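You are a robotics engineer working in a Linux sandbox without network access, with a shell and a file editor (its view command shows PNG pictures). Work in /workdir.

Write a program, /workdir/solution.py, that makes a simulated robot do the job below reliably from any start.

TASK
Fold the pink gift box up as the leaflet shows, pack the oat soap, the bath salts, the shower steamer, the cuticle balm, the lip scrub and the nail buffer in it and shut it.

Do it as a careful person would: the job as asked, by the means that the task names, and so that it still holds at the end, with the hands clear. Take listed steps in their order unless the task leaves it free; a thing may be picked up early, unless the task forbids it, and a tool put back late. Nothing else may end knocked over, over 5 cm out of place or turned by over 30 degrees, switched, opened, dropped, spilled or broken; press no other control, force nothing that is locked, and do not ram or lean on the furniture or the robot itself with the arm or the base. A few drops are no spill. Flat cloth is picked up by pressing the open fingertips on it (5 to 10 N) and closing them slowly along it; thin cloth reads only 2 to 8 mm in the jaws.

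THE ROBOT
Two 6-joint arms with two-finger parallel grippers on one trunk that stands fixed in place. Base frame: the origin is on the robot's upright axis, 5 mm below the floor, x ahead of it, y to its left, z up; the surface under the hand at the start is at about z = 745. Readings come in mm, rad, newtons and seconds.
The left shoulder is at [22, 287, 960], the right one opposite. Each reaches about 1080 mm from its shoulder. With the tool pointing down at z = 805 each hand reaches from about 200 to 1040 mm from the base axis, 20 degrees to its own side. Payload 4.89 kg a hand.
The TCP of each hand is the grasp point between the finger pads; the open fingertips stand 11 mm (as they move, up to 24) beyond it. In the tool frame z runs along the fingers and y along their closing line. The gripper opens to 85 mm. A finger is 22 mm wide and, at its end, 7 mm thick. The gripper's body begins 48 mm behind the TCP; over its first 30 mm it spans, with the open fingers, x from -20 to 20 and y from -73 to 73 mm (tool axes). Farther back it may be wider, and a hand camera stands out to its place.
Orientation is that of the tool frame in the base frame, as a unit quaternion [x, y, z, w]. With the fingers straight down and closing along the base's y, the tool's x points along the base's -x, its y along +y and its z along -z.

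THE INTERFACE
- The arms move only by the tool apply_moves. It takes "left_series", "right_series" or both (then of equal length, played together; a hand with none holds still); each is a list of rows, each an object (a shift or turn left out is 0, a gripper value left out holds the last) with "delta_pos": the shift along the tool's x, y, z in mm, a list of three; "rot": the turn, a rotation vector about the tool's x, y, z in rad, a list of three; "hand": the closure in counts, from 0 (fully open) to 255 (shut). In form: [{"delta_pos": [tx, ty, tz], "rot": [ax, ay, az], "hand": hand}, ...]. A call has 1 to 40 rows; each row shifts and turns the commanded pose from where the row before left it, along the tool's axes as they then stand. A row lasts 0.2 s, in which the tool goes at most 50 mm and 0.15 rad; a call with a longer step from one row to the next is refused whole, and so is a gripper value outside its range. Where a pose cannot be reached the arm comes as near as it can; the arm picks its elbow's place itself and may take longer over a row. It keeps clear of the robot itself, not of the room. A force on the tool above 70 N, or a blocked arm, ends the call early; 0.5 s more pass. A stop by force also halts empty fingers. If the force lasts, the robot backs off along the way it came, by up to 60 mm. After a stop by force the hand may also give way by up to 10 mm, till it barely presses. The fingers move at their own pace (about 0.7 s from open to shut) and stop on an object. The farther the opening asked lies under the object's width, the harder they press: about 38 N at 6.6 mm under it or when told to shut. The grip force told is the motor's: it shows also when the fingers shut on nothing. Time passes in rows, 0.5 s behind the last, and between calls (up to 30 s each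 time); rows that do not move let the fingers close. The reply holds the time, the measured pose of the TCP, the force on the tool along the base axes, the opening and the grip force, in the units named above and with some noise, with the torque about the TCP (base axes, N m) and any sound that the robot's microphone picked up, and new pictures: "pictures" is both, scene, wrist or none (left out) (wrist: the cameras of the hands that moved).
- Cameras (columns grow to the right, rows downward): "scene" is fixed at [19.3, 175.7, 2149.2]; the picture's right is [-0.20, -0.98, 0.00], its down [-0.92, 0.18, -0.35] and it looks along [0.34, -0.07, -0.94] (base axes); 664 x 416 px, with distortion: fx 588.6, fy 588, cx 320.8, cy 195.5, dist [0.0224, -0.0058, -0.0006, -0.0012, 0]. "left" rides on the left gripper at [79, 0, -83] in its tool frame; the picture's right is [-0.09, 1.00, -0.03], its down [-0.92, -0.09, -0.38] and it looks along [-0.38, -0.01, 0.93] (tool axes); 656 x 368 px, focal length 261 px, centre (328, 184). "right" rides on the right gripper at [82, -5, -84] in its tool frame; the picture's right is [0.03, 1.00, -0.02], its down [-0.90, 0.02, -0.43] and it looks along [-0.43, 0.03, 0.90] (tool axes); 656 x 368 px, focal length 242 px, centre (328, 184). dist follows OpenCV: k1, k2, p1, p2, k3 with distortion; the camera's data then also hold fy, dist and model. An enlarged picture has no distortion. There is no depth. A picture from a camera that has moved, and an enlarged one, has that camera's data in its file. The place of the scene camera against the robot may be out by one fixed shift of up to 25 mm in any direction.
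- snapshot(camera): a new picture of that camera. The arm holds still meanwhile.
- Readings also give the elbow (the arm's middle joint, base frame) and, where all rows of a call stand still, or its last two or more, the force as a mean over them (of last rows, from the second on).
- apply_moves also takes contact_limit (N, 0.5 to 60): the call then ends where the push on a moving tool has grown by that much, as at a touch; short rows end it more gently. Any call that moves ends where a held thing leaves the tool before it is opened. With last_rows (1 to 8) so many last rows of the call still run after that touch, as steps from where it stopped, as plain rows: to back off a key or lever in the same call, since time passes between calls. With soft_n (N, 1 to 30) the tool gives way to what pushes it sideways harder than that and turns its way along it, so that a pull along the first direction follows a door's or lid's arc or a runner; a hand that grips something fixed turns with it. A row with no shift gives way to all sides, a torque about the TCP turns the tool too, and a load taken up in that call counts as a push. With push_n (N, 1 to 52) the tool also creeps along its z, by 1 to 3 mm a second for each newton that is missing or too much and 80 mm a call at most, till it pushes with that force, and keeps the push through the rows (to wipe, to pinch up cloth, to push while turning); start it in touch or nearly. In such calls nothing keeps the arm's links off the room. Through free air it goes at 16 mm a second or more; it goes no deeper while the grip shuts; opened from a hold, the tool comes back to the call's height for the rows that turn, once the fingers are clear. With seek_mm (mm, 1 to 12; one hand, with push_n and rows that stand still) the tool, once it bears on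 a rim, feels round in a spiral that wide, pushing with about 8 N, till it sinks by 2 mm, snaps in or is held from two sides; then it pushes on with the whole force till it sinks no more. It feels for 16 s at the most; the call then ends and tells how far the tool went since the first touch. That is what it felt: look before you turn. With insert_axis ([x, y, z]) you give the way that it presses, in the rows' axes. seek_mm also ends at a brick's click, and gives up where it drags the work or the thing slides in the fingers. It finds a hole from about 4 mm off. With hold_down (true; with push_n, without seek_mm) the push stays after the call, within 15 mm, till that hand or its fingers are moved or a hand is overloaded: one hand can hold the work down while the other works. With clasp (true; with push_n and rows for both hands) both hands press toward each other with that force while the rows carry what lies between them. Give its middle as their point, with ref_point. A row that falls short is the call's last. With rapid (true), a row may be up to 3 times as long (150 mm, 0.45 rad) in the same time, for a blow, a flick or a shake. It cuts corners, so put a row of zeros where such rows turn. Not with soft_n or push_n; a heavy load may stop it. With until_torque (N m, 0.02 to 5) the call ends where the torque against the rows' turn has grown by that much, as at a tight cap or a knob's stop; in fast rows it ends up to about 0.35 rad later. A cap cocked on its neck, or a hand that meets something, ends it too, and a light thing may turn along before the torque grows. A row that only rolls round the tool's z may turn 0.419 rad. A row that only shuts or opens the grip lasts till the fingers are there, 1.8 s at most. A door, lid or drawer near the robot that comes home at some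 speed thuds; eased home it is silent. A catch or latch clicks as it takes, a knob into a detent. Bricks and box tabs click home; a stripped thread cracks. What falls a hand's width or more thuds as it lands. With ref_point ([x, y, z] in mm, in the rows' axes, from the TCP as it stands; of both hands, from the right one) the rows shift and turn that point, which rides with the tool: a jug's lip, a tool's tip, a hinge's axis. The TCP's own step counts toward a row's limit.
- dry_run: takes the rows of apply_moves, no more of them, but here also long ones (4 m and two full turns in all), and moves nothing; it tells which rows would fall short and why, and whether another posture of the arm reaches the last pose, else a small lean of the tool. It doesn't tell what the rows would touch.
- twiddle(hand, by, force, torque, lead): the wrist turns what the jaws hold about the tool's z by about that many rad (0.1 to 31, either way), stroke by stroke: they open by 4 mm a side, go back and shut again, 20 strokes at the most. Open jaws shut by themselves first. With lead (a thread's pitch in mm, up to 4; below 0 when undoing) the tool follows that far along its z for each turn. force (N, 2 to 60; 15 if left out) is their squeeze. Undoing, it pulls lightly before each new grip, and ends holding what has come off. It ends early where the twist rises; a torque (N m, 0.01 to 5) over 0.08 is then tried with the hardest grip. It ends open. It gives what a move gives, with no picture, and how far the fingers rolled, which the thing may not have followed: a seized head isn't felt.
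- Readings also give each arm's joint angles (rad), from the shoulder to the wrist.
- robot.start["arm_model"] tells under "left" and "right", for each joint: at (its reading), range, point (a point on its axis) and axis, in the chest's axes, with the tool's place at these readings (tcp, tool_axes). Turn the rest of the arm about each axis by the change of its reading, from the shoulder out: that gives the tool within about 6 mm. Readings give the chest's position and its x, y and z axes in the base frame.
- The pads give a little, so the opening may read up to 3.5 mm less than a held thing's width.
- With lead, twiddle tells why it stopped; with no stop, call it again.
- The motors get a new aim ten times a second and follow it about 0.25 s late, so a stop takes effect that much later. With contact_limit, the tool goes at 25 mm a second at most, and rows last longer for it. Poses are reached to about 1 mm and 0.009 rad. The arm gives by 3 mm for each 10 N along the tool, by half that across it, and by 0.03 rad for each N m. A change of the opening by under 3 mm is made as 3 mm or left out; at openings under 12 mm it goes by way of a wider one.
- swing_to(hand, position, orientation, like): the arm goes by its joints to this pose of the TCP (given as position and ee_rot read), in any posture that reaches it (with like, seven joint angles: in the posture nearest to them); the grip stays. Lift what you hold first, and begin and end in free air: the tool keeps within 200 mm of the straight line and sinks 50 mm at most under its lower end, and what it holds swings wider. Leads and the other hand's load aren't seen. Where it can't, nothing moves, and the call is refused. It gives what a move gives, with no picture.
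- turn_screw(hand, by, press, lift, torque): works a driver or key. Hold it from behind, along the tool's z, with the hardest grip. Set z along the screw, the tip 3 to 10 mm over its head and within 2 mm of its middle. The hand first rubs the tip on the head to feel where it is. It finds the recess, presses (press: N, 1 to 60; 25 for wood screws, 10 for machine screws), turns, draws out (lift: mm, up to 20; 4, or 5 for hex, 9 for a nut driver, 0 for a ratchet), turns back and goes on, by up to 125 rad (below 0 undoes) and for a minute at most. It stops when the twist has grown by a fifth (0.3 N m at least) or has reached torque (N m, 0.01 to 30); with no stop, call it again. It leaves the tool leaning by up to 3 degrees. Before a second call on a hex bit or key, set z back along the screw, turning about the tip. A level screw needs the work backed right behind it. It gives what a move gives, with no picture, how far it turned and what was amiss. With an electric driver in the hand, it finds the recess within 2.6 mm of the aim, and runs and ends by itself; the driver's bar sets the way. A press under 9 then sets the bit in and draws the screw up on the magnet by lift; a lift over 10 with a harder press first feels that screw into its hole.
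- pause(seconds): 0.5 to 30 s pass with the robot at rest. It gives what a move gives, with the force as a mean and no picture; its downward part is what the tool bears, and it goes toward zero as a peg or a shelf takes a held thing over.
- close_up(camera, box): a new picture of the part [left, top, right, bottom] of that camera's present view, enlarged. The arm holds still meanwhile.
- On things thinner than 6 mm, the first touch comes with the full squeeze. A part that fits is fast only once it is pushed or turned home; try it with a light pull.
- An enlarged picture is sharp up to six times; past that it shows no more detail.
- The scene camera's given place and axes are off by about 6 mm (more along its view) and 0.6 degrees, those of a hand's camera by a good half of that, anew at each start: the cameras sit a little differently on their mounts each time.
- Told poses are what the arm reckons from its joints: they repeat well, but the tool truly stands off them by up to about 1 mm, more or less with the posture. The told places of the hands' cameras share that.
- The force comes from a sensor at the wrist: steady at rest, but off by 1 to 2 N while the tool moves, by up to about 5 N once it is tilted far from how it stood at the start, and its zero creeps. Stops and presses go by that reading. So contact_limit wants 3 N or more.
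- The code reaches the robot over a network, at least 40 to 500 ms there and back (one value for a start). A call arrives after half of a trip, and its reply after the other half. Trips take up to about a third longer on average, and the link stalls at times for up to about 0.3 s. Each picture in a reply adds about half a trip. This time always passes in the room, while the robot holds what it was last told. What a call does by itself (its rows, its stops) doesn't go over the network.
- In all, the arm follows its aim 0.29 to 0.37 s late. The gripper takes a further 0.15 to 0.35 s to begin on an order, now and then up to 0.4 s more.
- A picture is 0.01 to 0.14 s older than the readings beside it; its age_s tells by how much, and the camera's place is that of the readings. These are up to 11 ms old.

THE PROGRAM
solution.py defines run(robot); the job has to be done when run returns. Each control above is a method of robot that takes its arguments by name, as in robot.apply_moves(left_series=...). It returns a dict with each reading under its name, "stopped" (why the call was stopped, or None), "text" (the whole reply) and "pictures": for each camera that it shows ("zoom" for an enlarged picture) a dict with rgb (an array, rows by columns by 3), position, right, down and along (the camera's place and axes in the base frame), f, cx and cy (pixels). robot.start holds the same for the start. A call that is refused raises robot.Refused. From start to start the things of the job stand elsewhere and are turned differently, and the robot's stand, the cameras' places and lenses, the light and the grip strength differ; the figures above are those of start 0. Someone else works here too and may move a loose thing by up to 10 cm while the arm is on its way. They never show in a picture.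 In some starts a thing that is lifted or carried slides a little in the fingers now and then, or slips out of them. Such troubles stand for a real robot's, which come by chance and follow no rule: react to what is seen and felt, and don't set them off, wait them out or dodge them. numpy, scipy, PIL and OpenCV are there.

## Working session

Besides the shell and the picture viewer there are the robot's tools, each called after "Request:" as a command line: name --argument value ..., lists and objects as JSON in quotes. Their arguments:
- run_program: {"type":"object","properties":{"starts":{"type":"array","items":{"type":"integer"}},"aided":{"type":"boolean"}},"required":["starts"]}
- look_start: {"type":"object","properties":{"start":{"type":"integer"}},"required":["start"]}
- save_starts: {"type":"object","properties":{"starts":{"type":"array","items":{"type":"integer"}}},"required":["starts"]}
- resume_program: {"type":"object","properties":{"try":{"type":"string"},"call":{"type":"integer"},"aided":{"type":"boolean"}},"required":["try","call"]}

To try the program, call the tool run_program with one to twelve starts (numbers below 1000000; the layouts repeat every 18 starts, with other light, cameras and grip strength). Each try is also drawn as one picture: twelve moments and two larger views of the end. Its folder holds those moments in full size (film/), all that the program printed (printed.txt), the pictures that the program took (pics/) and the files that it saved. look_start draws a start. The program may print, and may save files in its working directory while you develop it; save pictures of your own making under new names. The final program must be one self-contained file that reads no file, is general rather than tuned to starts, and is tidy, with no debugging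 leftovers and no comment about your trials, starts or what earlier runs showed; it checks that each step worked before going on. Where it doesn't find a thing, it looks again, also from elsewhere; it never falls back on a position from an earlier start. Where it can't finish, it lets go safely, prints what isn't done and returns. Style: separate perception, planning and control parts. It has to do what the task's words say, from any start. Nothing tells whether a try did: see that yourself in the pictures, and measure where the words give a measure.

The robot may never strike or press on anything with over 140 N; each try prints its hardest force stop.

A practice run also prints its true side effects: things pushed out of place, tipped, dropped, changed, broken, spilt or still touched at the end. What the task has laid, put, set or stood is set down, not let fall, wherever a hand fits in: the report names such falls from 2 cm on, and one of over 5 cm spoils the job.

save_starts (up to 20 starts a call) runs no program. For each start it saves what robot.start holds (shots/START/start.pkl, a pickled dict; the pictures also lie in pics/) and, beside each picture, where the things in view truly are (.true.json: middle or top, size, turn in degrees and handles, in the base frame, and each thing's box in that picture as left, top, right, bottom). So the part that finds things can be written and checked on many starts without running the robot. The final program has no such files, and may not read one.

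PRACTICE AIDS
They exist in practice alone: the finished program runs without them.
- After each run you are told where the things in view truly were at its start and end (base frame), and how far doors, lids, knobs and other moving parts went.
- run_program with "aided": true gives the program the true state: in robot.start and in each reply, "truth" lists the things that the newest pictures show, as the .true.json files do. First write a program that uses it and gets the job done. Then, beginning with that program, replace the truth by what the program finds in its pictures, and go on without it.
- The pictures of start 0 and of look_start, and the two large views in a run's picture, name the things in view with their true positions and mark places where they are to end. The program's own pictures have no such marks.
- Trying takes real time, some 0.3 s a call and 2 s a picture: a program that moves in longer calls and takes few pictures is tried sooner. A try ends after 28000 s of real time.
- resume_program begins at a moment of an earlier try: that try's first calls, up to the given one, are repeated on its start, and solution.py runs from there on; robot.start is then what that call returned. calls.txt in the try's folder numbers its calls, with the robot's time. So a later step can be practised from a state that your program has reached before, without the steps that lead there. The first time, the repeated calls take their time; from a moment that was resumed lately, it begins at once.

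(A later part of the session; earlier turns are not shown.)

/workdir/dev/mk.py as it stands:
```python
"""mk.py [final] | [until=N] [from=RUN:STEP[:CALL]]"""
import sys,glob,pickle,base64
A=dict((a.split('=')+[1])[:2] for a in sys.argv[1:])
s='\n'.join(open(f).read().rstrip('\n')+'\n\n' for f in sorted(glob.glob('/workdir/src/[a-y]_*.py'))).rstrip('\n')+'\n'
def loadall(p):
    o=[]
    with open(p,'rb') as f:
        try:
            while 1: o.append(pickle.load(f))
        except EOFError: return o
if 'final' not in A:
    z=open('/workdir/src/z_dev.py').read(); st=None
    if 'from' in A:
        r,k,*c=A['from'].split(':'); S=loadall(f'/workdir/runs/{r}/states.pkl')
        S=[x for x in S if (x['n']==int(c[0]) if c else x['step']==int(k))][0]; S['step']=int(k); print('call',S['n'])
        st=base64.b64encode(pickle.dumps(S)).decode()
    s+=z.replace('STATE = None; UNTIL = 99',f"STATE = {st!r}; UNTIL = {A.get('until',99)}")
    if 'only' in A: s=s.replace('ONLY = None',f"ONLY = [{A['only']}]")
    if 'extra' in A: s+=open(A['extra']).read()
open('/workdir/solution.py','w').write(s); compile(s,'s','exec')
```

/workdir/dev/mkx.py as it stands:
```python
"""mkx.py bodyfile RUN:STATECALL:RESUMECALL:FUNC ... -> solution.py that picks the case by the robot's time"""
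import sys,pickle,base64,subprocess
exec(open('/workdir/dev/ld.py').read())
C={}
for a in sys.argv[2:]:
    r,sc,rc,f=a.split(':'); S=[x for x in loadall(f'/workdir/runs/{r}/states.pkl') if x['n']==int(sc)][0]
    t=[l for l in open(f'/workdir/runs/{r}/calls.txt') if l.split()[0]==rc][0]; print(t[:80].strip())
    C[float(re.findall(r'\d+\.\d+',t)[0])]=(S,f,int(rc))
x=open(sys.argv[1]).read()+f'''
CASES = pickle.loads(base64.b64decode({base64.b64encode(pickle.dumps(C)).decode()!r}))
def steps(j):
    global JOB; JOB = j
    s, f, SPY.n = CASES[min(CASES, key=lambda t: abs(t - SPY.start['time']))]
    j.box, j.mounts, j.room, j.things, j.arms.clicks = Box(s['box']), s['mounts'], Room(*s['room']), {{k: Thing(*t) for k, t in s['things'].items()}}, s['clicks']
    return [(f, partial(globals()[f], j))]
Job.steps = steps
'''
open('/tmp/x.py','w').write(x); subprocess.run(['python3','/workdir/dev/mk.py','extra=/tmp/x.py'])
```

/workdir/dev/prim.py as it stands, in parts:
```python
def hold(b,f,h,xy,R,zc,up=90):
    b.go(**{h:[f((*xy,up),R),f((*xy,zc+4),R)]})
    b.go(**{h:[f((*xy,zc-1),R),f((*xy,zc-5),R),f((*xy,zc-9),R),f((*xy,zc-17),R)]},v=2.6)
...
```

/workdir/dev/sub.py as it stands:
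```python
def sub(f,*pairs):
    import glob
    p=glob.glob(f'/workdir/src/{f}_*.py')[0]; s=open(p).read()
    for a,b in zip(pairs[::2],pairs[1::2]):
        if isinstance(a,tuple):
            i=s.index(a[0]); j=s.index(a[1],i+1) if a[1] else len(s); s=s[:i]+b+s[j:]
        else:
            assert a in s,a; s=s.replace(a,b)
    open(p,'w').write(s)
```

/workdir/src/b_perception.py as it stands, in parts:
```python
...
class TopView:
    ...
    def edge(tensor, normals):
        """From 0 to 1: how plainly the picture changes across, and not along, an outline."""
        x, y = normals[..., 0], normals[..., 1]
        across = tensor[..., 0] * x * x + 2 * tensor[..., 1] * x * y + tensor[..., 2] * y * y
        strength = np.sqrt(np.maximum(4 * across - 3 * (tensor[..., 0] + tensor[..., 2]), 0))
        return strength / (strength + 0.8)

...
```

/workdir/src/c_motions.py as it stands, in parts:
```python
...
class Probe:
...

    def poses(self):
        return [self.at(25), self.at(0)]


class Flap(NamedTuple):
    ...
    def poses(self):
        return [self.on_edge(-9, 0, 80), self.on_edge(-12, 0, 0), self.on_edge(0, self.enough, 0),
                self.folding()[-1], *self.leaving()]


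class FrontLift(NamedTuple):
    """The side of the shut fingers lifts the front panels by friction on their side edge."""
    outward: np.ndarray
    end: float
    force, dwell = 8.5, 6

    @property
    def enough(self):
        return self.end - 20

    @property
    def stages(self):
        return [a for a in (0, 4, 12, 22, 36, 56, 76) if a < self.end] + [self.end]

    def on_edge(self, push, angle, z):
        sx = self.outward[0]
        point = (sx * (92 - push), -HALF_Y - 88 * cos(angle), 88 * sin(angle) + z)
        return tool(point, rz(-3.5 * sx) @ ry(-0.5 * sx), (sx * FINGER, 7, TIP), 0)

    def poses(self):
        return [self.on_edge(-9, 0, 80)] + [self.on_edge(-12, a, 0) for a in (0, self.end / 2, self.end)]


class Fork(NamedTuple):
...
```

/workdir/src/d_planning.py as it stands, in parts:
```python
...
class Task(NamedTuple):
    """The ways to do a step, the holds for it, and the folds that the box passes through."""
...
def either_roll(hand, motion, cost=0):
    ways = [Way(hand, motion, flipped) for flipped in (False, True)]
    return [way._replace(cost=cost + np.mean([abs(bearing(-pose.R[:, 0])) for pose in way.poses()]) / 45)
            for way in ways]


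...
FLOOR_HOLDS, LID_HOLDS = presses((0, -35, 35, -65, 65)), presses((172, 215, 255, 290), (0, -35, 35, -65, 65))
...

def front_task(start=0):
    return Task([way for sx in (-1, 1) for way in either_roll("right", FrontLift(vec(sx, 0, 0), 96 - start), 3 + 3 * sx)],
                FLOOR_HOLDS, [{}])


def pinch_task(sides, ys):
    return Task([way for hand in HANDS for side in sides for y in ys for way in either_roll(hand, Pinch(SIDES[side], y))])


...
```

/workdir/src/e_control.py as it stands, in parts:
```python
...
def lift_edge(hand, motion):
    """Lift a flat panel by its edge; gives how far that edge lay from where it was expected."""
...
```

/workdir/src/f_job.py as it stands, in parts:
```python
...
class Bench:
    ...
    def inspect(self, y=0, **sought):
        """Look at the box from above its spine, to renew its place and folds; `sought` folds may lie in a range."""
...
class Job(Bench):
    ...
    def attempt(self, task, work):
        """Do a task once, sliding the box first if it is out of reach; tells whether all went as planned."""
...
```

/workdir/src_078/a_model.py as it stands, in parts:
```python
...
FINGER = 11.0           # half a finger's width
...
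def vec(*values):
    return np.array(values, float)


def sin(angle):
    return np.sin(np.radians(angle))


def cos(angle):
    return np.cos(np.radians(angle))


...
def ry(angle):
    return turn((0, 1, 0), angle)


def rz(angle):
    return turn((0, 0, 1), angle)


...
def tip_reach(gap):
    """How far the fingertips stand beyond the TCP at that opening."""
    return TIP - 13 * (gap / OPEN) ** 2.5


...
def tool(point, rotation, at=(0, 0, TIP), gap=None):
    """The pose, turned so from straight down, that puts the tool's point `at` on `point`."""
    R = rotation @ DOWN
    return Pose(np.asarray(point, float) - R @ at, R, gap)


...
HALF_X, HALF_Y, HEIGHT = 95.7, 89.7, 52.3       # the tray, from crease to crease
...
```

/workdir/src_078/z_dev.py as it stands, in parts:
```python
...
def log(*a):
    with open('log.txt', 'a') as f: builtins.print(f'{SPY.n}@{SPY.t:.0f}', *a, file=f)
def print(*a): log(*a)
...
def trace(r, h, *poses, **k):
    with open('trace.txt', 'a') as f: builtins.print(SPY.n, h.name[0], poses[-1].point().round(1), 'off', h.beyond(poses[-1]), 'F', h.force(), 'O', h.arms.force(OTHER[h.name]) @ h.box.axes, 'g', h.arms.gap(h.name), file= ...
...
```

```bash
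cd /workdir; cat > dev/lifts.py <<'E'
import sys,glob,re
for d in sorted(sum([glob.glob(f'/workdir/runs/{r}_start*') for r in sys.argv[1:]],[])):
    try: L=open(d+'/log.txt').read().split('\n')
    except Exception: continue
    o=''
    for l in L:
        if ' Flap ' in l: o+=' f:'
        if ' FrontLift ' in l: o+=' FRONT:'
        if '  lift ' in l: o+='+' if 'True' in l else '-'
        if 'setback:' in l: o+='S'
    s=int(d.split('start')[1]); print(d.split('/')[-1],s%18,o)
E
python3 dev/lifts.py 076 078 083; for r in 2065 2064; do grep -v "touch\|press\|confirm" runs/083_start$r/log.txt | awk '/STEP 3/{p=1} p' | cut -c1-150 | head -14; done
```

```text
076_start1998 0  f:---+ f:----+ FRONT:+ f:-+ f:----+ f:--+
076_start2001 3  f:+ f:-+ FRONT:-+ f:-+ f:+ f:--+
076_start2004 6  f:-+ f:--+ FRONT:-+ f:-+ f:+ f:-+
076_start2005 7  f:-+ f:--------S f:--------S f:--------S f:--------S
076_start2006 8  f:--+ f:--+ FRONT:-+ f:-+ f:---+ f:-+
076_start2007 9  f:-+ f:----+ FRONT:-+ f:+ f:--+ f:--+
076_start2009 11  f:S f:S f:S f:
076_start2010 12  f:+ f:---+ FRONT:S FRONT:S FRONT:S FRONT:S
076_start2011 13  f:-----+ f:-------+ FRONT:--------S f:----+ f:-+ f:---+
076_start2012 14  f:+ f:-+ FRONT:-+ f:+ f:+ f:+
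076_start2015 17  f:+ f:--+ FRONT:-+ f:+ f:-+ f:-+
076_start2027 11  f:S f:S f:S f:
078_start2005 7  f:+ f:+ FRONT:--+ f:+ f:+ f:+
078_start2009 11  f:+ f:+ FRONT:-+SSS
078_start2010 12  f:+ f:+ FRONT:--------S FRONT:--------S FRONT:--------S FRONT:--------S
078_start2011 13  f:+ f:+ FRONT:-+ f:+ f:+ f:+
078_start2020 4  f:+ f:+ FRONT:-+ f:+ f:+ f:+
078_start2026 10  f:+ f:+ FRONT:-+ f:+ f:+ f:+
078_start2027 11  f:+ f:+ FRONT:-+ f:+ f:+ f:+
078_start2028 12  f:+ f:+ FRONT:-+ f:+ f:-+ f:+
078_start2032 16  f:+ f:+ FRONT:-+ f:+ f:+ f:+
078_start2042 8  f:+ f:+ FRONT:-+ f:+ f:+ f:+
083_start2010 12  f:+ f:+ FRONT:S FRONT:S FRONT:S FRONT:S
083_start2053 1  f:+ f:+ FRONT:-+ f:+ f:+ f:+
083_start2054 2  f:+ f:+ FRONT:-+ f:+ f:+ f:+
083_start2057 5  f:+ f:+ FRONT:+ f:+ f:+ f:+
083_start2059 7  f:+ f:+ FRONT:+ f:+ f:+ f:+
083_start2063 11  f:+ f:+ FRONT:-+ f:+ f:+ f:+
083_start2064 12  f:+ f:+ FRONT:S FRONT:S FRONT:S FRONT:S
083_start2065 13  f:+ f:+ FRONT:---S FRONT:---S FRONT:--S FRONT:-S
083_start2066 14  f:+ f:+ FRONT:-S FRONT:+ f:+ f:+ f:+
083_start2067 15  f:+ f:+ FRONT:--+ f:+ f:+ f:+
083_start2069 17  f:+ f:+ FRONT:-+ f:+ f:+ f:+
083_start2072 2  f:+ f:-+ FRONT:-+ f:+ f:+ f:+
141@329 STEP 3
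141@329 FrontLift right m20 hold[ 0. -7.] to90/20 cam180
176@372   lift False push2.5 z-0.1
237@432   lift False push2.6 z-0.4
246@441   lift False push2.9 z-0.9
249@446 setback: the card's edge kept slipping off the finger
252@451 look 273 0.95 at[763,223,-7] err[0.1,-0.2,0.5] nw=85/86 nfe=96/92 nbe=-26 ffe=92/88 fbe=-21/-21
252@451 FrontLift right flip m20 hold[ 0. -6.] to90/35 cam180
280@490   lift False push9.4 z1.0
335@545   lift False push-2.7 z-0.2
343@554   lift False push-3.1 z0.1
346@559 setback: the card's edge kept slipping off the finger
349@567 look 276 0.97 at[762,222,-5] err[-0.0,-0.1,0.5] nw=85/86 nfe=96/92 nbe=-26 ffe=94/88 fbe=-21/-21
349@567 FrontLift right m20 hold[-10.  35.] to-0/20 cam180
184@448 STEP 3
184@448 FrontLift right m20 hold[-10.   0.] to-0/20 cam180
298@581 setback: the card's edge kept slipping off the finger
301@588 look 261 0.96 at[743,191,20] err[1.6,-1.2,-0.4] nw=86/86 nfe=103/91 nbe=-25 fw=85/85 ffe=101/89 fbe=-25/-26
301@588 FrontLift right m20 hold[ 0. -7.] to90/20 cam180
417@724 setback: the card's edge kept slipping off the finger
420@730 look 260 0.95 at[744,190,20] err[2.2,-1.6,-0.1] nw=86/86 nfe=106/91 nbe=-25 fw=85/85 ffe=103/89 fbe=-25/-26
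420@730 FrontLift right m20 hold[ 0. -6.] to90/35 cam180
536@865 setback: the card's edge kept slipping off the finger
539@870 look 254 0.95 at[744,191,20] err[1.4,-1.5,-0.2] nw=86/86 nfe=106/91 nbe=-24 fw=85/85 ffe=105/89 fbe=-25/-26
539@870 FrontLift right m20 hold[-7. -7.] to45/20 cam-135
654@1003 setback: the card's edge kept slipping off the finger
657@1010 look 256 0.95 at[745,190,20] err[1.7,-1.3,-0.1] nw=86/86 nfe=107/91 nbe=-24 fw=85/85 ffe=106/89 fbe=-25/-26
657@1010 not done, because the front wall rests at -1 degrees: fold the front wall over the ears; turn the back ears in; fold the back wall; fold the 
```

```bash
cd /workdir && t(){ awk -v a=$2 -v b=$3 '$1>=a && $1<=b' runs/$1/trace.txt | sed 's/ O \[.*//; s/  */ /g; s/\[ /[/g'; }; echo 2065; t 083_start2065 148 178; echo 2064;  t 083_start2064 190 212; echo 2053; n=$(grep FrontLift runs/083_start2053/log.txt | cut -d@ -f1); t 083_start2053 $((n+7)) $((n+48))
```

```text
2065
149 r [-111.6 -185.4 14.1] off [-1.6 -0. -0.3] F [-0.2 -0.1 0.3]
150 r [-66.6 -185.4 4.6] off [-1.1 -0.1 0.4] F [0.1 0.2 0.5]
151 r [-66.6 -185.4 0.6] off [-1.3 -0.3 0.5] F [0.5 0.7 0.9]
152 r [-66.6 -185.4 -0.4] off [-1.3 -0. 1.3] F [-0.2 -1. 3.6]
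153 r [-66.6 -185.4 13.6] off [-1. 0. 0.5] F [0.3 0.5 -0.4]
154 r [-113.6 -185.4 2.7] off [-1.2 0.2 0.5] F [-0.4 0.1 0.4]
155 r [-109.6 -185.4 1.1] off [-1.3 0. 0.1] F [-0.3 0.1 0.1]
156 r [-107.6 -185.4 0. ] off [-1. 0.2 -0.1] F [-0.4 0.2 0.6]
157 r [-105.6 -185.4 -0.1] off [-1.3 -0. -0.4] F [-0. 0.2 0.2]
158 r [-103.6 -185.4 -0. ] off [-1.5 -0.4 0.1] F [-0.1 0.4 0.1]
159 r [-101.6 -185.4 -0.3] off [-1.1 0.4 -0.1] F [-0.1 0.7 -0.6]
160 r [-99.6 -185.4 -0.2] off [-1.7 0.3 0.2] F [-0.5 0.5 0.2]
161 r [-97.6 -185.4 -0.5] off [-2.9 0.3 0.3] F [-3.8 0.5 -0.1]
162 r [-96. -185.4 -0.6] off [-3.2 0.2 -0.1] F [-5.1 -0.9 1.5]
163 r [-94.9 -185.4 -0.3] off [-3.1 -0.2 -0.1] F [-5.5 -0.9 0.6]
164 r [-93.9 -185.4 -0.2] off [-3. -0.2 -0.4] F [-6.4 -0.9 0.7]
165 r [-93.2 -185.4 -0.1] off [-3.6 -0.2 -0.5] F [-5.9 -1. 0.8]
166 r [-117.6 -185.4 2.5] off [-0.9 0. 0.1] F [0. 0.4 0.6]
167 r [-113.6 -185.4 0.9] off [-0.9 0.3 -0.2] F [-0.4 0.1 0.1]
168 r [-111.6 -185.4 0.1] off [-1.1 0.3 0.2] F [-0.2 -0. 0.5]
169 r [-109.6 -185.4 -0.5] off [-1.2 -0.1 -0.1] F [-0.1 0.3 0.3]
170 r [-107.6 -185.4 -0.4] off [-1.5 -0.2 0.6] F [-0.2 0.4 0.2]
171 r [-105.6 -185.4 -0.9] off [-1.1 0.5 0.3] F [-0.6 0.2 0. ]
172 r [-103.6 -185.4 -0.8] off [-1.3 0.4 -0.3] F [-0.5 0.2 -0.3]
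173 r [-101.6 -185.4 -0.4] off [-2.7 -0. -0.6] F [-4. -0.5 -0.2]
174 r [-100. -185.4 -0. ] off [-4. 0.1 -0.8] F [-8.7 -0.8 0.5]
175 r [-100. -185.1 6.1] off [-1. 0.4 0.4] F [-0.1 0.4 0.4]
176 r [-115. -185.1 6.1] off [-0.7 0. 0.7] F [0.3 -0.1 0.4]
177 r [-112.1 -185.4 2.5] off [-0.6 0.4 0.4] F [-0.2 0.2 0.7]
178 r [-108.1 -185.4 0.9] off [-1.2 0.4 0. ] F [-0.4 0.4 -0.1]
2064
192 r [-111.6 -185.4 14.1] off [-1. 0. -0.3] F [0.5 0. -0.4]
193 r [-66.6 -185.4 4.6] off [-0.3 -0.8 3.1] F [-1.6 -0.7 6.3]
194 r [-66.6 -185.4 0.6] off [-0.3 -0.8 7. ] F [-3.9 -0.7 12.9]
195 r [-66.6 -185.4 13.6] off [0. -0.1 -0.1] F [0.1 -0.4 -0.4]
196 r [-113.6 -185.4 9.4] off [0. 0.3 -0.5] F [-0.3 0.2 0.4]
197 r [-109.6 -185.4 7.8] off [0.4 0.2 -1.1] F [-0.2 0.2 0.3]
198 r [-107.6 -185.4 7.6] off [-0.3 0.3 -1.1] F [-0.2 0.3 0.5]
199 r [-105.6 -185.4 7.5] off [0.2 0. -1.1] F [-0.5 0.2 0.1]
200 r [-103.6 -185.4 7.4] off [0.1 0.1 -0.5] F [-0.2 -0. 0.1]
201 r [-101.6 -185.4 7.1] off [0.1 0.2 -0.9] F [-0.2 0.1 0.3]
202 r [-99.6 -185.4 7.2] off [0.1 0.3 -0.9] F [-0.8 -0.1 0. ]
203 r [-97.6 -185.4 7.2] off [-0.3 -0.1 -0.4] F [-0.1 0.3 -0.1]
204 r [-95.6 -185.4 6.9] off [-0. 0.7 -0.7] F [-0.6 0.4 0.1]
205 r [-93.6 -185.4 7. ] off [0.1 0.5 -0.5] F [-0.3 0.4 -0.2]
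206 r [-117.6 -185.4 9.2] off [0. 0.5 -0.7] F [0.4 0.4 0.4]
207 r [-113.6 -185.4 7.6] off [-0.6 0.1 -0.8] F [-0.2 0.2 -0.2]
208 r [-111.6 -185.4 7.2] off [-0.3 0.1 -0.9] F [-0.9 0.2 -0.4]
209 r [-109.6 -185.4 7.1] off [-0.3 0.7 -1. ] F [-0.4 -0. 0.1]
210 r [-107.6 -185.4 7.2] off [0. 0.6 -0.5] F [-0.6 0.1 0.1]
211 r [-105.6 -185.4 6.8] off [0.1 0.3 -0.5] F [-0.4 0.5 0.4]
212 r [-103.6 -185.4 6.8] off [-0.1 1.2 -0.9] F [-0.6 0.1 0.4]
2053
152 r [-111.6 -185.4 14.1] off [-1. 0. 0.7] F [0.5 0.2 0.3]
153 r [-66.6 -185.4 4.6] off [-0.3 -0.3 0.3] F [-0.3 -0.6 0.4]
154 r [-66.6 -185.4 0.6] off [-0.7 -0.3 0.9] F [-0.1 0.2 1.1]
155 r [-66.6 -185.4 -0.4] off [-0.6 -0.2 1.8] F [-1.2 -1.7 3.5]
156 r [-66.6 -185.4 -1.4] off [-0.6 -0.2 2.7] F [-0.5 -0.7 5.6]
157 r [-66.6 -185.4 13.6] off [-0.8 -0.1 -0.4] F [-0.4 0.2 -0.3]
158 r [-113.6 -185.4 3.1] off [-0.5 -0.2 0.1] F [-0. -0.6 0.3]
159 r [-109.6 -185.4 1.5] off [-0.9 -0.1 0.1] F [-0.2 -0.4 -0.5]
160 r [-107.6 -185.4 0.4] off [-0.4 -0.5 -0.2] F [-0.1 0. 0.2]
161 r [-105.6 -185.4 0.3] off [-0.4 -0.5 0. ] F [-0.7 -0.5 -0.1]
162 r [-103.6 -185.4 0.1] off [-0.9 0.1 -0.5] F [-0.6 -0.4 -0.2]
163 r [-101.6 -185.4 0.4] off [-0.9 -0.4 -0.3] F [-1.9 0. -0.3]
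164 r [-99.6 -185.4 0.4] off [-2.7 -0.4 -0.2] F [-6.5 0.6 0.3]
165 r [-98.9 -185.4 0.3] off [-3.3 -0.4 -0.1] F [-6.4 0.4 0.3]
166 r [-98.2 -185.4 0.2] off [-3.8 -0.4 0. ] F [-8.1 -1.2 1.1]
167 r [-98.2 -185.1 6.3] off [-3.3 -0.4 -1. ] F [-7.6 -1.3 -0.4]
168 r [-97.9 -183.4 18.5] off [-3. -0.3 -1.4] F [-7. -2.1 -0.4]
169 r [-97.6 -179. 33.1] off [-3.2 -0.3 -1. ] F [-5.5 -0.8 -1.5]
170 r [-96.8 -168.6 51.9] off [-3.6 -0.8 -1. ] F [-8.3 -3.3 0.2]
171 r [-96.8 -146.6 73.1] off [-3.4 -0.9 -0.2] F [-8.4 -4.5 2.2]
172 r [-96.7 -118.6 85.5] off [-0.8 0.5 0.3] F [-0.3 0.3 -0.4]
173 r [-111.7 -118.6 85.5] off [-1.1 -0.1 0.1] F [0.2 -0.4 0.2]
174 r [-109.9 -185.4 3.1] off [-1.1 -0.1 -0.2] F [0.2 0.1 0.3]
175 r [-105.9 -185.4 1.5] off [-1.3 0.6 -0.1] F [-0.1 0.4 0.6]
176 r [-103.9 -185.4 0.6] off [-1. 0.1 -0.2] F [-0.4 0.2 0.1]
177 r [-101.9 -185.4 0.3] off [-1.2 0.8 -0.2] F [0.1 -0.2 0. ]
178 r [-99.9 -185.4 0.3] off [-1.4 0.5 -0.6] F [-0.4 0. -0.6]
179 r [-97.9 -185.4 0.5] off [-2.3 0.3 -0.6] F [-4.1 -0.3 0. ]
180 r [-96.5 -185.4 0.6] off [-3.7 0.3 -0.8] F [-6.8 -0.1 0.1]
181 r [-95.8 -185.4 0.8] off [-4.2 0.2 -1.1] F [-8.8 -2.2 0.5]
182 r [-95.8 -185.1 7. ] off [-3.8 1.2 -1.8] F [-6.4 2.8 -2. ]
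183 r [-95.2 -183.4 19.1] off [-3.4 1.4 -1.6] F [-6.7 2.4 -1.9]
184 r [-94.8 -179. 33.8] off [-3.2 -0.2 -2.2] F [-5.4 0.8 -1.5]
185 r [-94. -168.6 52.5] off [-3.6 0.6 -1.9] F [-5. 0.9 -3. ]
186 r [-93.1 -146.6 73.8] off [-4.4 0.7 -1.9] F [-7. -0.3 -2.6]
187 r [-92.7 -118.6 86.2] off [-4.6 0.4 -2.1] F [-8.1 -2.2 -1.2]
188 r [-92.6 -88.2 88.3] off [-3.1 -0.4 -0.8] F [-3.3 -2.6 -0.6]
190 r [-107.6 -88.2 88.3] off [-1.5 -0.3 -0.4] F [0.5 -0.2 -0.3]
```

```bash
cd /workdir && cat > dev/fronts.py <<'E'
import sys,glob,re,numpy as np
def V(s): return np.array([float(x) for x in s.split()])
for d in sorted(sum([glob.glob(f'/workdir/runs/{r}*') for r in sys.argv[1:]],[])):
    try: L=open(d+'/log.txt').read().split('\n'); T=[l for l in open(d+'/trace.txt')]
    except Exception: continue
    R=[(int(l.split()[0]),*[V(x) for x in re.findall(r'\[([^\]]*)\]',l)]) for l in T]
    inside=False
    for l in L:
        if ' FrontLift ' in l: inside=True
        if ' look ' in l: inside=False
        if inside and 'confirm' in l: err=l.split('err')[-1][:-2]
        if inside and '  lift ' in l:
            n=int(l.split('@')[0]); i=[k for k,r in enumerate(R) if r[0]==n][0]; j=i-1
            while R[j][1][2]>3.2: j-=1
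            o=[]
            for r in R[j:i]:
                p,F=r[1],r[3]; a=np.arctan2(p[2],-(p[1]+7+89.7)); rad=np.array([0,-np.cos(a),np.sin(a)]); tan=np.array([0,np.sin(a),np.cos(a)])
                o.append(f"{np.degrees(a):.0f}:{abs(F[0]):.0f}/{F@rad:.0f}/{F@tan:.1f}")
            print(d.split('_start')[1],err,'+' if 'True' in l else '-',' '.join(o))
E
python3 dev/fronts.py 083 078_start20[024][^9] 078_start2011| cut -c1-170
```

```text
2009 [-0.9,0.9,0.3] - 0:9/-1/0.9 4:8/-2/-0.8 12:6/-0/-1.0 22:7/1/-1.0 36:8/3/-1.4 56:10/5/-2.2 76:0/0/-0.5
2009 [-0.9,0.9,0.3] + 1:8/-1/0.0 5:7/-3/-1.3 13:7/-3/-1.0 23:7/-4/-0.9 36:5/-3/-1.3 56:7/-3/-1.1 76:9/-3/-1.7 95:3/-1/-2.3
2011 [-2.1,1.8,0.8] - -0:8/2/0.1 4:7/0/-0.4 12:6/1/-1.3 22:0/-0/-0.5
2011 [-2.1,1.8,0.8] + 1:9/3/0.5 5:7/-0/-1.1 13:8/1/-1.6 22:8/2/-1.8 36:8/1/-1.7 56:10/4/-1.9 76:8/4/-2.0 95:9/4/-2.0
2053 [-0.2,1.2,0.6] - 0:8/1/1.1 4:8/1/-0.5 12:7/2/-0.8 22:6/0/-1.7 36:8/3/-1.8 56:8/4/-2.5 76:0/-0/0.2
2053 [-0.2,1.2,0.6] + 1:9/2/0.5 5:6/-3/-1.8 12:7/-3/-1.3 22:5/-1/-1.1 36:5/-2/-1.9 56:7/-2/-1.7 76:8/-1/-2.4 95:3/-1/-2.5
2054 [-1.3,0.6,0.7] - -0:8/0/0.2 4:7/-0/-0.2 12:0/-1/0.0
2054 [-1.3,0.6,0.7] + 0:8/-1/0.0 4:6/0/-0.3 12:6/-1/-0.7 22:7/1/-1.3 36:8/1/-1.7 56:8/3/-1.3 76:11/5/-1.7 96:11/4/-1.8
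2057 [-2.2,-0.1,0.5] + 1:8/3/-0.0 5:6/2/-1.4 13:6/2/-1.9 22:7/1/-2.2 36:6/2/-2.0 56:9/3/-2.1 76:9/4/-1.8 95:10/3/-1.8
2059 [-0.1,-0.7,0.2] + -0:8/-0/0.8 4:6/1/-1.2 12:7/2/-1.8 21:7/1/-2.3 35:8/2/-2.7 55:10/5/-2.4 76:9/4/-2.7 96:10/5/-2.5
2063 [-2.8,1.0,1.0] - 1:8/2/0.7 5:7/2/-1.1 13:7/1/-1.8 23:0/-0/-1.6
2063 [-2.8,1.0,1.0] + 1:8/2/0.6 5:7/2/-1.8 13:6/0/-1.8 23:8/1/-2.6 37:9/2/-2.4 56:6/3/-2.2 76:8/4/-2.9 95:1/-1/-0.5
2065 [-1.8,2.0,1.3] - -0:9/1/0.5 4:0/-0/0.4
2065 [-1.8,2.0,1.3] - -0:8/1/1.1 4:0/-0/0.2
2065 [-1.8,2.0,1.3] - -1:11/-0/0.9 3:0/-1/-0.2
2065 [-2.1,0.2,1.1] - 1:6/1/-0.1 5:0/0/-0.0
2065 [-2.1,0.2,1.1] - -0:9/2/2.1 4:0/-0/-0.1
2065 [-2.1,0.2,1.1] - 0:7/-1/2.3 4:1/0/-0.4
2065 [-1.7,2.0,1.1] - 0:6/3/0.6 4:0/0/-0.0
2065 [-1.7,2.0,1.1] - -0:8/2/3.3 4:0/0/0.1
2065 [-2.0,-0.4,0.8] - -0:6/2/-0.2 4:6/1/-0.8 12:0/-1/-0.6
2066 [-0.6,1.1,0.4] - -0:7/3/-0.1 4:6/2/-1.3 12:6/3/-1.5 22:6/2/-1.6 36:0/0/-0.4
2066 [-2.5,-1.6,0.3] + 0:7/3/1.9 4:5/2/-0.3 12:5/1/-2.0 22:5/2/-0.8 36:7/1/-2.1 56:7/3/-2.2 76:10/5/-1.6 93:11/5/-2.0
2067 [-3.5,1.0,1.0] - 0:8/1/1.2 4:6/3/-1.4 12:6/2/-1.7 22:6/1/-2.0 36:0/-1/-0.9
2067 [-3.5,1.0,1.0] - 0:9/2/1.1 4:6/3/-1.6 12:7/2/-1.7 22:0/-0/-1.0
2067 [-3.5,1.0,1.0] + 0:8/2/0.4 4:7/3/-1.3 12:7/1/-2.4 22:6/1/-1.2 36:8/1/-2.1 56:10/4/-2.2 76:10/4/-2.1 96:13/6/-1.9
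2069 [-2.4,1.4,0.7] - 0:8/1/-0.1 4:7/1/-0.9 12:5/0/-1.0 22:8/1/-1.5 36:8/3/-1.9 56:0/-0/-0.4
2069 [-2.4,1.4,0.7] + 0:8/2/0.4 4:5/-1/-1.1 12:4/-2/-1.7 22:4/-3/-1.3 36:7/-1/-2.3 56:6/-2/-1.8 76:9/-3/-2.0 96:2/-1/-2.4
2072 [-1.6,1.3,0.5] - 1:8/2/-0.6 5:5/0/-0.9 13:6/1/-1.6 23:0/1/-0.5
2072 [-1.6,1.3,0.5] + 1:8/1/0.4 5:6/0/-1.2 13:6/1/-1.9 23:7/1/-0.8 37:8/2/-2.3 56:7/2/-2.1 76:12/5/-2.4 95:12/5/-1.8
```

```bash
cd /workdir && t(){ awk -v a=$2 -v b=$3 '$1>=a && $1<=b' runs/$1/trace.txt | sed 's/ g .*//; s/  */ /g; s/\[ /[/g; s/-185.4//'; }; grep -n "touch\|press\|confirm\|STOP" runs/083_start2065/log.txt | awk -F'[:@]' '$2>140 && $2<260'; t 083_start2065 161 161;  t 083_start2065 174 175; t 083_start2065 180 190;  t 083_start2065 231 237; echo flip;  t 083_start2065 259 264;  t 083_start2065 270 280; grep -h "lift " runs/083_start2065/log.txt | head -3
```

```text
38:144@336   touch left -0.8
39:146@339   press [-4.  2. 28.]
40:148@342   confirm 62 0.97 ['err[-1.8,2.0,1.3]']
47:256@460   touch left -1.5
48:259@463   press [-3.  2. 30.]
161 r [-97.6  -0.5] off [-2.9 0.3 0.3] F [-3.8 0.5 -0.1] O [-3.1 0.6 29.5]
174 r [-100.  -0. ] off [-4. 0.1 -0.8] F [-8.7 -0.8 0.5] O [0.7 0.6 28.2]
175 r [-100. -185.1 6.1] off [-1. 0.4 0.4] F [-0.1 0.4 0.4] O [0.2 0.5 28.6]
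180 r [-104.1  -0.4] off [-0.9 -0.1 -0.2] F [-0.5 0.4 -0.4] O [-0.1 0.4 28.7]
181 r [-102.1  -0.4] off [-1.1 0.3 -0. ] F [0.4 -0. 0.2] O [0.2 0.5 28.2]
182 r [-100.1  -0.4] off [-1.4 0.2 0.3] F [-0. 0.2 -0.3] O [-0.1 0.4 28.6]
183 r [-98.1  -0.7] off [-1.3 0.3 -0.1] F [-0.5 0.2 0.3] O [0. 0.5 28.7]
184 r [-96.1  -0.5] off [-1.5 -0.2 0.2] F [-0.7 0.3 0.2] O [-0.2 0.3 28.7]
185 r [-94.1  -0.6] off [-2.8 0.5 -0.1] F [-6.1 -1.9 1.7] O [0.2 0.1 28.2]
186 r [-93.3  -0.2] off [-2.5 0.1 -0.5] F [-6.6 -1.4 1. ] O [1.2 0.8 28.3]
187 r [-92.6  -0.1] off [-3. 0.1 -0.7] F [-6.3 -1.5 0.9] O [1.3 0.5 28.1]
188 r [-116.1  2.4] off [-1.4 0.3 0.1] F [0.5 0.2 1.1] O [1.4 0.3 28.7]
189 r [-112.1  0.8] off [-1.3 0.6 -0.1] F [0.3 0.7 -0.1] O [0.5 0.5 29. ]
190 r [-110.1  -0.1] off [-1.2 -0. -0.2] F [0.3 0.3 0.5] O [0.8 0.6 28.5]
231 r [-106.6  -1. ] off [-1.2 1.7 0.2] F [-0.3 0.5 -0.2] O [-0. 0.3 29. ]
232 r [-104.6  -1.2] off [-1.4 1.5 -0.3] F [-0.4 0.5 0.2] O [-0. 0.1 28.8]
233 r [-102.6  -1. ] off [-2. 1.5 -0. ] F [-3.3 -1. 1.2] O [-0.1 0.3 28.8]
234 r [-100.8  -1. ] off [-3.6 1.5 0. ] F [-6. -1.2 2.5] O [0.6 -0.1 27.6]
235 r [-100.  -0.3] off [-4.4 1.6 -0.6] F [-8.1 -1.4 1.1] O [0.7 0.2 28.3]
236 r [-100. -185.1 5.8] off [-1.4 1.3 -0.4] F [-0.2 0.3 0.2] O [0.2 0.2 28.5]
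237 r [-115. -185.1 5.8] off [-0.5 1.4 0.3] F [0.4 0.5 0.3] O [-0.1 -0. 28.5]
flip
259 l [-1.5 -8.3 -11.3] off [1.5 2.7 14.2] F [-2.9 2.3 30.2] O [0.2 0.4 -0.5]
262 r [-111.6  14.1] off [-0.7 -0.3 0. ] F [-0.6 0.6 0.7] O [-3.3 0.6 31.2]
263 r [-66.6  4.6] off [-0.2 -0.8 0.2] F [-0.3 0.1 -0.1] O [-3.7 1.3 31.8]
264 r [-66.6  0.6] off [-0.6 -0.8 0.6] F [1. 0. 1.2] O [-3.2 0.8 31.4]
270 r [-105.6  0.6] off [-0.3 -0.8 -0.8] F [0. -0.4 -0.4] O [-3. 1.1 31.4]
271 r [-103.6  0.7] off [0.2 -0.6 -0.4] F [0.4 -0.2 0.3] O [-2.7 0.7 30.9]
272 r [-101.6  0.3] off [-0.8 -0.4 -0.8] F [-2.6 0.3 0. ] O [-2.7 0.8 31.2]
273 r [-99.6  0.6] off [-2.2 -0.6 -0.9] F [-4.3 -1.5 0.1] O [-2. 0.7 31.1]
274 r [-98.2  0.7] off [-2. -1. -1.] F [-5. -1.2 0.7] O [-0. 0.4 30.5]
275 r [-97.  0.8] off [-2.2 -1.3 -1.2] F [-5.5 -1.1 0.7] O [1. 0. 30.1]
276 r [-96.  1. ] off [-2.9 -1.3 -1.4] F [-5.6 -1.6 0.5] O [1.5 0.1 30. ]
277 r [-95.1  1.1] off [-2.1 -1.3 -1.2] F [-5.6 -1.4 -0.3] O [2.3 0.3 29.8]
278 r [-94.1  1.1] off [-2. -1.7 -1.4] F [-5.7 -1.2 -0.1] O [2.9 0.3 29.8]
279 r [-93.2 -185.1 7.2] off [0.5 -0.1 -0.7] F [-0.5 -0.4 0. ] O [3.4 0.3 29.4]
280 r [-108.2 -185.1 7.2] off [0.1 0.4 -1.6] F [0.6 -0.3 -0.1] O [3.1 0.3 29.4]
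53@93   lift True push3.6 z0.2
98@187   lift True push1.6 z0.5
176@372   lift False push2.5 z-0.1
```

```bash
cd /workdir && python3 - <<'E'
exec(open('dev/sub.py').read())
sub('c',('class FrontLift(NamedTuple):','    def poses(self):\n        return [self.on_edge(-9, 0, 80)] + ['),'''class FrontLift(NamedTuple):
    """The side of one finger lifts the front panels a little by friction on their side edge. The other
    finger, which is farther from the crease and so has the edge higher on its side, lifts them on."""
    outward: np.ndarray
    end: float
    force, dwell = 6.8, 6

    @property
    def enough(self):
        return self.end - 20

    @property
    def stages(self):
        return [a for a in (0, 6, 8, 14, 22, 36, 56, 76) if a < self.end] + [self.end]

    def on_edge(self, push, angle, z):
        sx, gap = self.outward[0], 20
        yaw = np.interp(angle, (6, 8, 22, 36), (4, -4, -4, 3))
        back, lower = np.interp(angle, (6, 7), (2.1, 0)), np.interp(angle, (0, 7), (0, 3.7))
        point = (sx * (92 - push + back), -HALF_Y - 95 * cos(angle), 96 * sin(angle) + z - lower)
        return tool(point, rz(-yaw * sx) @ ry(-1.2 * sx), (sx * FINGER, -13.5, tip_reach(gap)), gap)

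''')
sub('d',('def front_task(','def pinch_task'),'''def front_task(start=0):
    lifts = [(FrontLift(vec(sx, 0, 0), 96 - start), 3 + 3 * sx) for sx in (-1, 1)]
    return Task([way for lift in lifts for way in either_roll("right", *lift)],
                [hold._replace(force=42) for hold in FLOOR_HOLDS], [{}])


''')
E
cat > dev/x_front.py <<'E'
def fronts(j):
    def work(hand, m):
        for i in range(3):
            try: lift_edge(hand, Short(m.outward, 23))
            except Setback as s: log('setback', s)
        lift_edge(hand, m)
    j.attempt(front_task(0), work); j.inspect(0, **{"front wall": (0, 55)})
class Short(FrontLift):
    dwell = 0.5; enough = 23
E
grep FrontLift runs/083_start206[567]/log.txt | head; python3 dev/mkx.py dev/x_front.py 083_start2065:141:141:fronts 083_start2067:$(grep -m1 FrontLift runs/083_start2067/log.txt | cut -d@ -f1):$(grep -m1 FrontLift runs/083_start2067/log.txt | cut -d@ -f1):fronts
```

```text
runs/083_start2065/log.txt:141@329 FrontLift right m20 hold[ 0. -7.] to90/20 cam180
runs/083_start2065/log.txt:252@451 FrontLift right flip m20 hold[ 0. -6.] to90/35 cam180
runs/083_start2065/log.txt:349@567 FrontLift right m20 hold[-10.  35.] to-0/20 cam180
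runs/083_start2065/log.txt:449@679 FrontLift right flip m20 hold[-7. -7.] to45/20 cam-135
runs/083_start2066/log.txt:142@338 FrontLift right m20 hold[-10.   0.] to-0/20 cam180
runs/083_start2066/log.txt:256@473 FrontLift right flip m20 hold[ 0. -7.] to90/20 cam180
runs/083_start2067/log.txt:129@306 FrontLift right m20 hold[-10.   0.] to-0/20 cam180
141 328.8 s snapshot
129 305.6 s snapshot
```

Request:
resume_program --try "083_start2065" --call 141 --aided true

```text
start 2065: the program ran to its end; ended at 586 s after 240 calls; force stops 0; side effects: none; picture: runs/084_start2065/film.png
truly, at the start (base frame, mm): pink gift box middle [840.0, 261.0, 736.0], turned -8.0 degrees; oat soap middle [685.0, -210.0, 753.0], turned -6.0 degrees; pink gift box inside top [840.0, 262.0, 737.0], turned -8.0 degrees; bath salts middle [753.0, -259.0, 755.0], turned -80.0 degrees; shower steamer middle [689.0, -130.0, 754.0], turned -96.0 degrees; cuticle balm middle [772.0, -166.0, 750.0], turned 171.0 degrees; lip scrub middle [693.0, -55.0, 752.0], turned -108.0 degrees; nail buffer middle [777.0, -89.0, 752.0], turned -129.0 degrees; pink gift box left side middle [719.0, 279.0, 736.0], turned to 0.0 degrees (shut 90.0, open 0.0); pink gift box left back ear middle [736.0, 393.0, 736.0], turned to 0.0 degrees (shut 90.0, open 0.0); pink gift box left front ear middle [702.0, 164.0, 736.0], turned to -0.0 degrees (shut 90.0, open 0.0); gift board middle [731.0, -153.0, 738.0], turned -8.0 degrees; pink gift box back wall middle [857.0, 375.0, 736.0], turned to -0.0 degrees (shut 90.0, open 0.0); pink gift box left lid wing middle [762.0, 507.0, 736.0], turned to 0.0 degrees (shut 90.0, open 0.0); pink gift box front wall middle [823.0, 147.0, 736.0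], turned to -0.0 degrees (shut 90.0, open 0.0); pink gift box wall top middle [819.0, 118.0, 736.0], turned to -0.0 degrees (shut 90.0, open 0.0)
truly, at the end (base frame, mm): pink gift box middle [760.0, 224.0, 737.0], turned -7.0 degrees; oat soap middle [685.0, -210.0, 753.0], turned -6.0 degrees; pink gift box inside top [761.0, 226.0, 738.0], turned -7.0 degrees; bath salts middle [753.0, -259.0, 755.0], turned -80.0 degrees; shower steamer middle [689.0, -130.0, 754.0], turned -96.0 degrees; cuticle balm middle [772.0, -166.0, 750.0], turned 171.0 degrees; lip scrub middle [693.0, -55.0, 752.0], turned -108.0 degrees; nail buffer middle [777.0, -89.0, 752.0], turned -129.0 degrees
truly, parts that move: pink gift box left side turns from 90 (shut) to 0 (open) degrees: 0 at the start, 0 to 154.8 on the way, 85.5 at the end; pink gift box left back ear turns from 90 (shut) to 0 (open) degrees: 0 at the start, -49.6 to 0 on the way, -26.3 at the end; pink gift box left front ear turns from 90 (shut) to 0 (open) degrees: -0 at the start, -49.6 to 156.7 on the way, 91.9 at the end; pink gift box back wall turns from 90 (shut) to 0 (open) degrees: -0 at the start, -0.3 to 0.2 on the way, -0 at the end; pink gift box left lid wing turns from 90 (shut) to 0 (open) degrees: 0 at the start, 0 to 0 on the way, 0 at the end; pink gift box front wall turns from 90 (shut) to 0 (open) degrees: -0 at the start, -1.3 to 3.5 on the way, 0 at the end; pink gift box wall top turns from 90 (shut) to 0 (open) degrees: -0 at the start, -0.2 to 0.9 on the way, -0 at the end; pink gift box right side turns from 90 (shut) to 0 (open) degrees: 0 at the start, 0 to 152.8 on the way, 90.7 at the end
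["237@433 setback the card's edge kept slipping off the finger\n", '254@452 setback an arm fell short of its goal\n', "337@535 setback the card's edge kept slipping off the finger\n", '377@577 setback: an arm fell short of its goal\n']
```

```bash
cd /workdir && sed -i 's/a=np.arctan2(p\[2\],-(p\[1\]+7+89.7))/a=np.arctan2(p[2]+3*(p[2]>5),-(p[1]-13.5+89.7))/' dev/fronts.py && python3 dev/fronts.py 084 | cut -c1-170; grep -v "lift" runs/084_start2065/log.txt | cut -c1-150 | head
```

```text
2065 [-1.6,2.3,1.2] - -0:6/1/-0.5 6:5/2/-1.4 8:0/-1/-0.7
2065 [-1.6,2.3,1.2] - 0:8/1/0.1 6:5/1/-1.1 8:0/0/-1.1
2065 [-1.6,2.3,1.2] - -1:8/-2/0.3 5:0/0/-0.9
2065 [-1.6,2.3,1.2] - 1:6/-0/0.8 7:4/2/-0.3 9:0/0/0.7
2065 [-1.6,2.3,1.2] - 0:7/3/2.8 6:0/0/1.2
141@0 FrontLift right m20 hold[ 0. -7.] to90/20 cam180
144@336   touch left -1.1
147@340   press [-3.  2. 40.]
149@343   confirm 61 0.98 ['err[-1.6,2.3,1.2]']
237@433 setback the card's edge kept slipping off the finger
254@452   ASTRAY right [618.3  70.5 763. ] [-1.4  4.   0.2] [ 0.1  0.1 -0.2] [ 0.   0.1 -0.2] [0.539, 0.857, 0.0, 1.347, 2.185, 1.557, 0.614]
254@452 setback an arm fell short of its goal
337@535 setback the card's edge kept slipping off the finger
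374@572   ASTRAY right [633.1  68.4 761.3] [-0.   4.1 -1.3] [-0.2 -0.   0. ] [-0.3  0.2 -0.1] [0.527, 0.883, 0.0, 1.304, 2.169, 1.56, 0.599]
377@577 setback: an arm fell short of its goal
```

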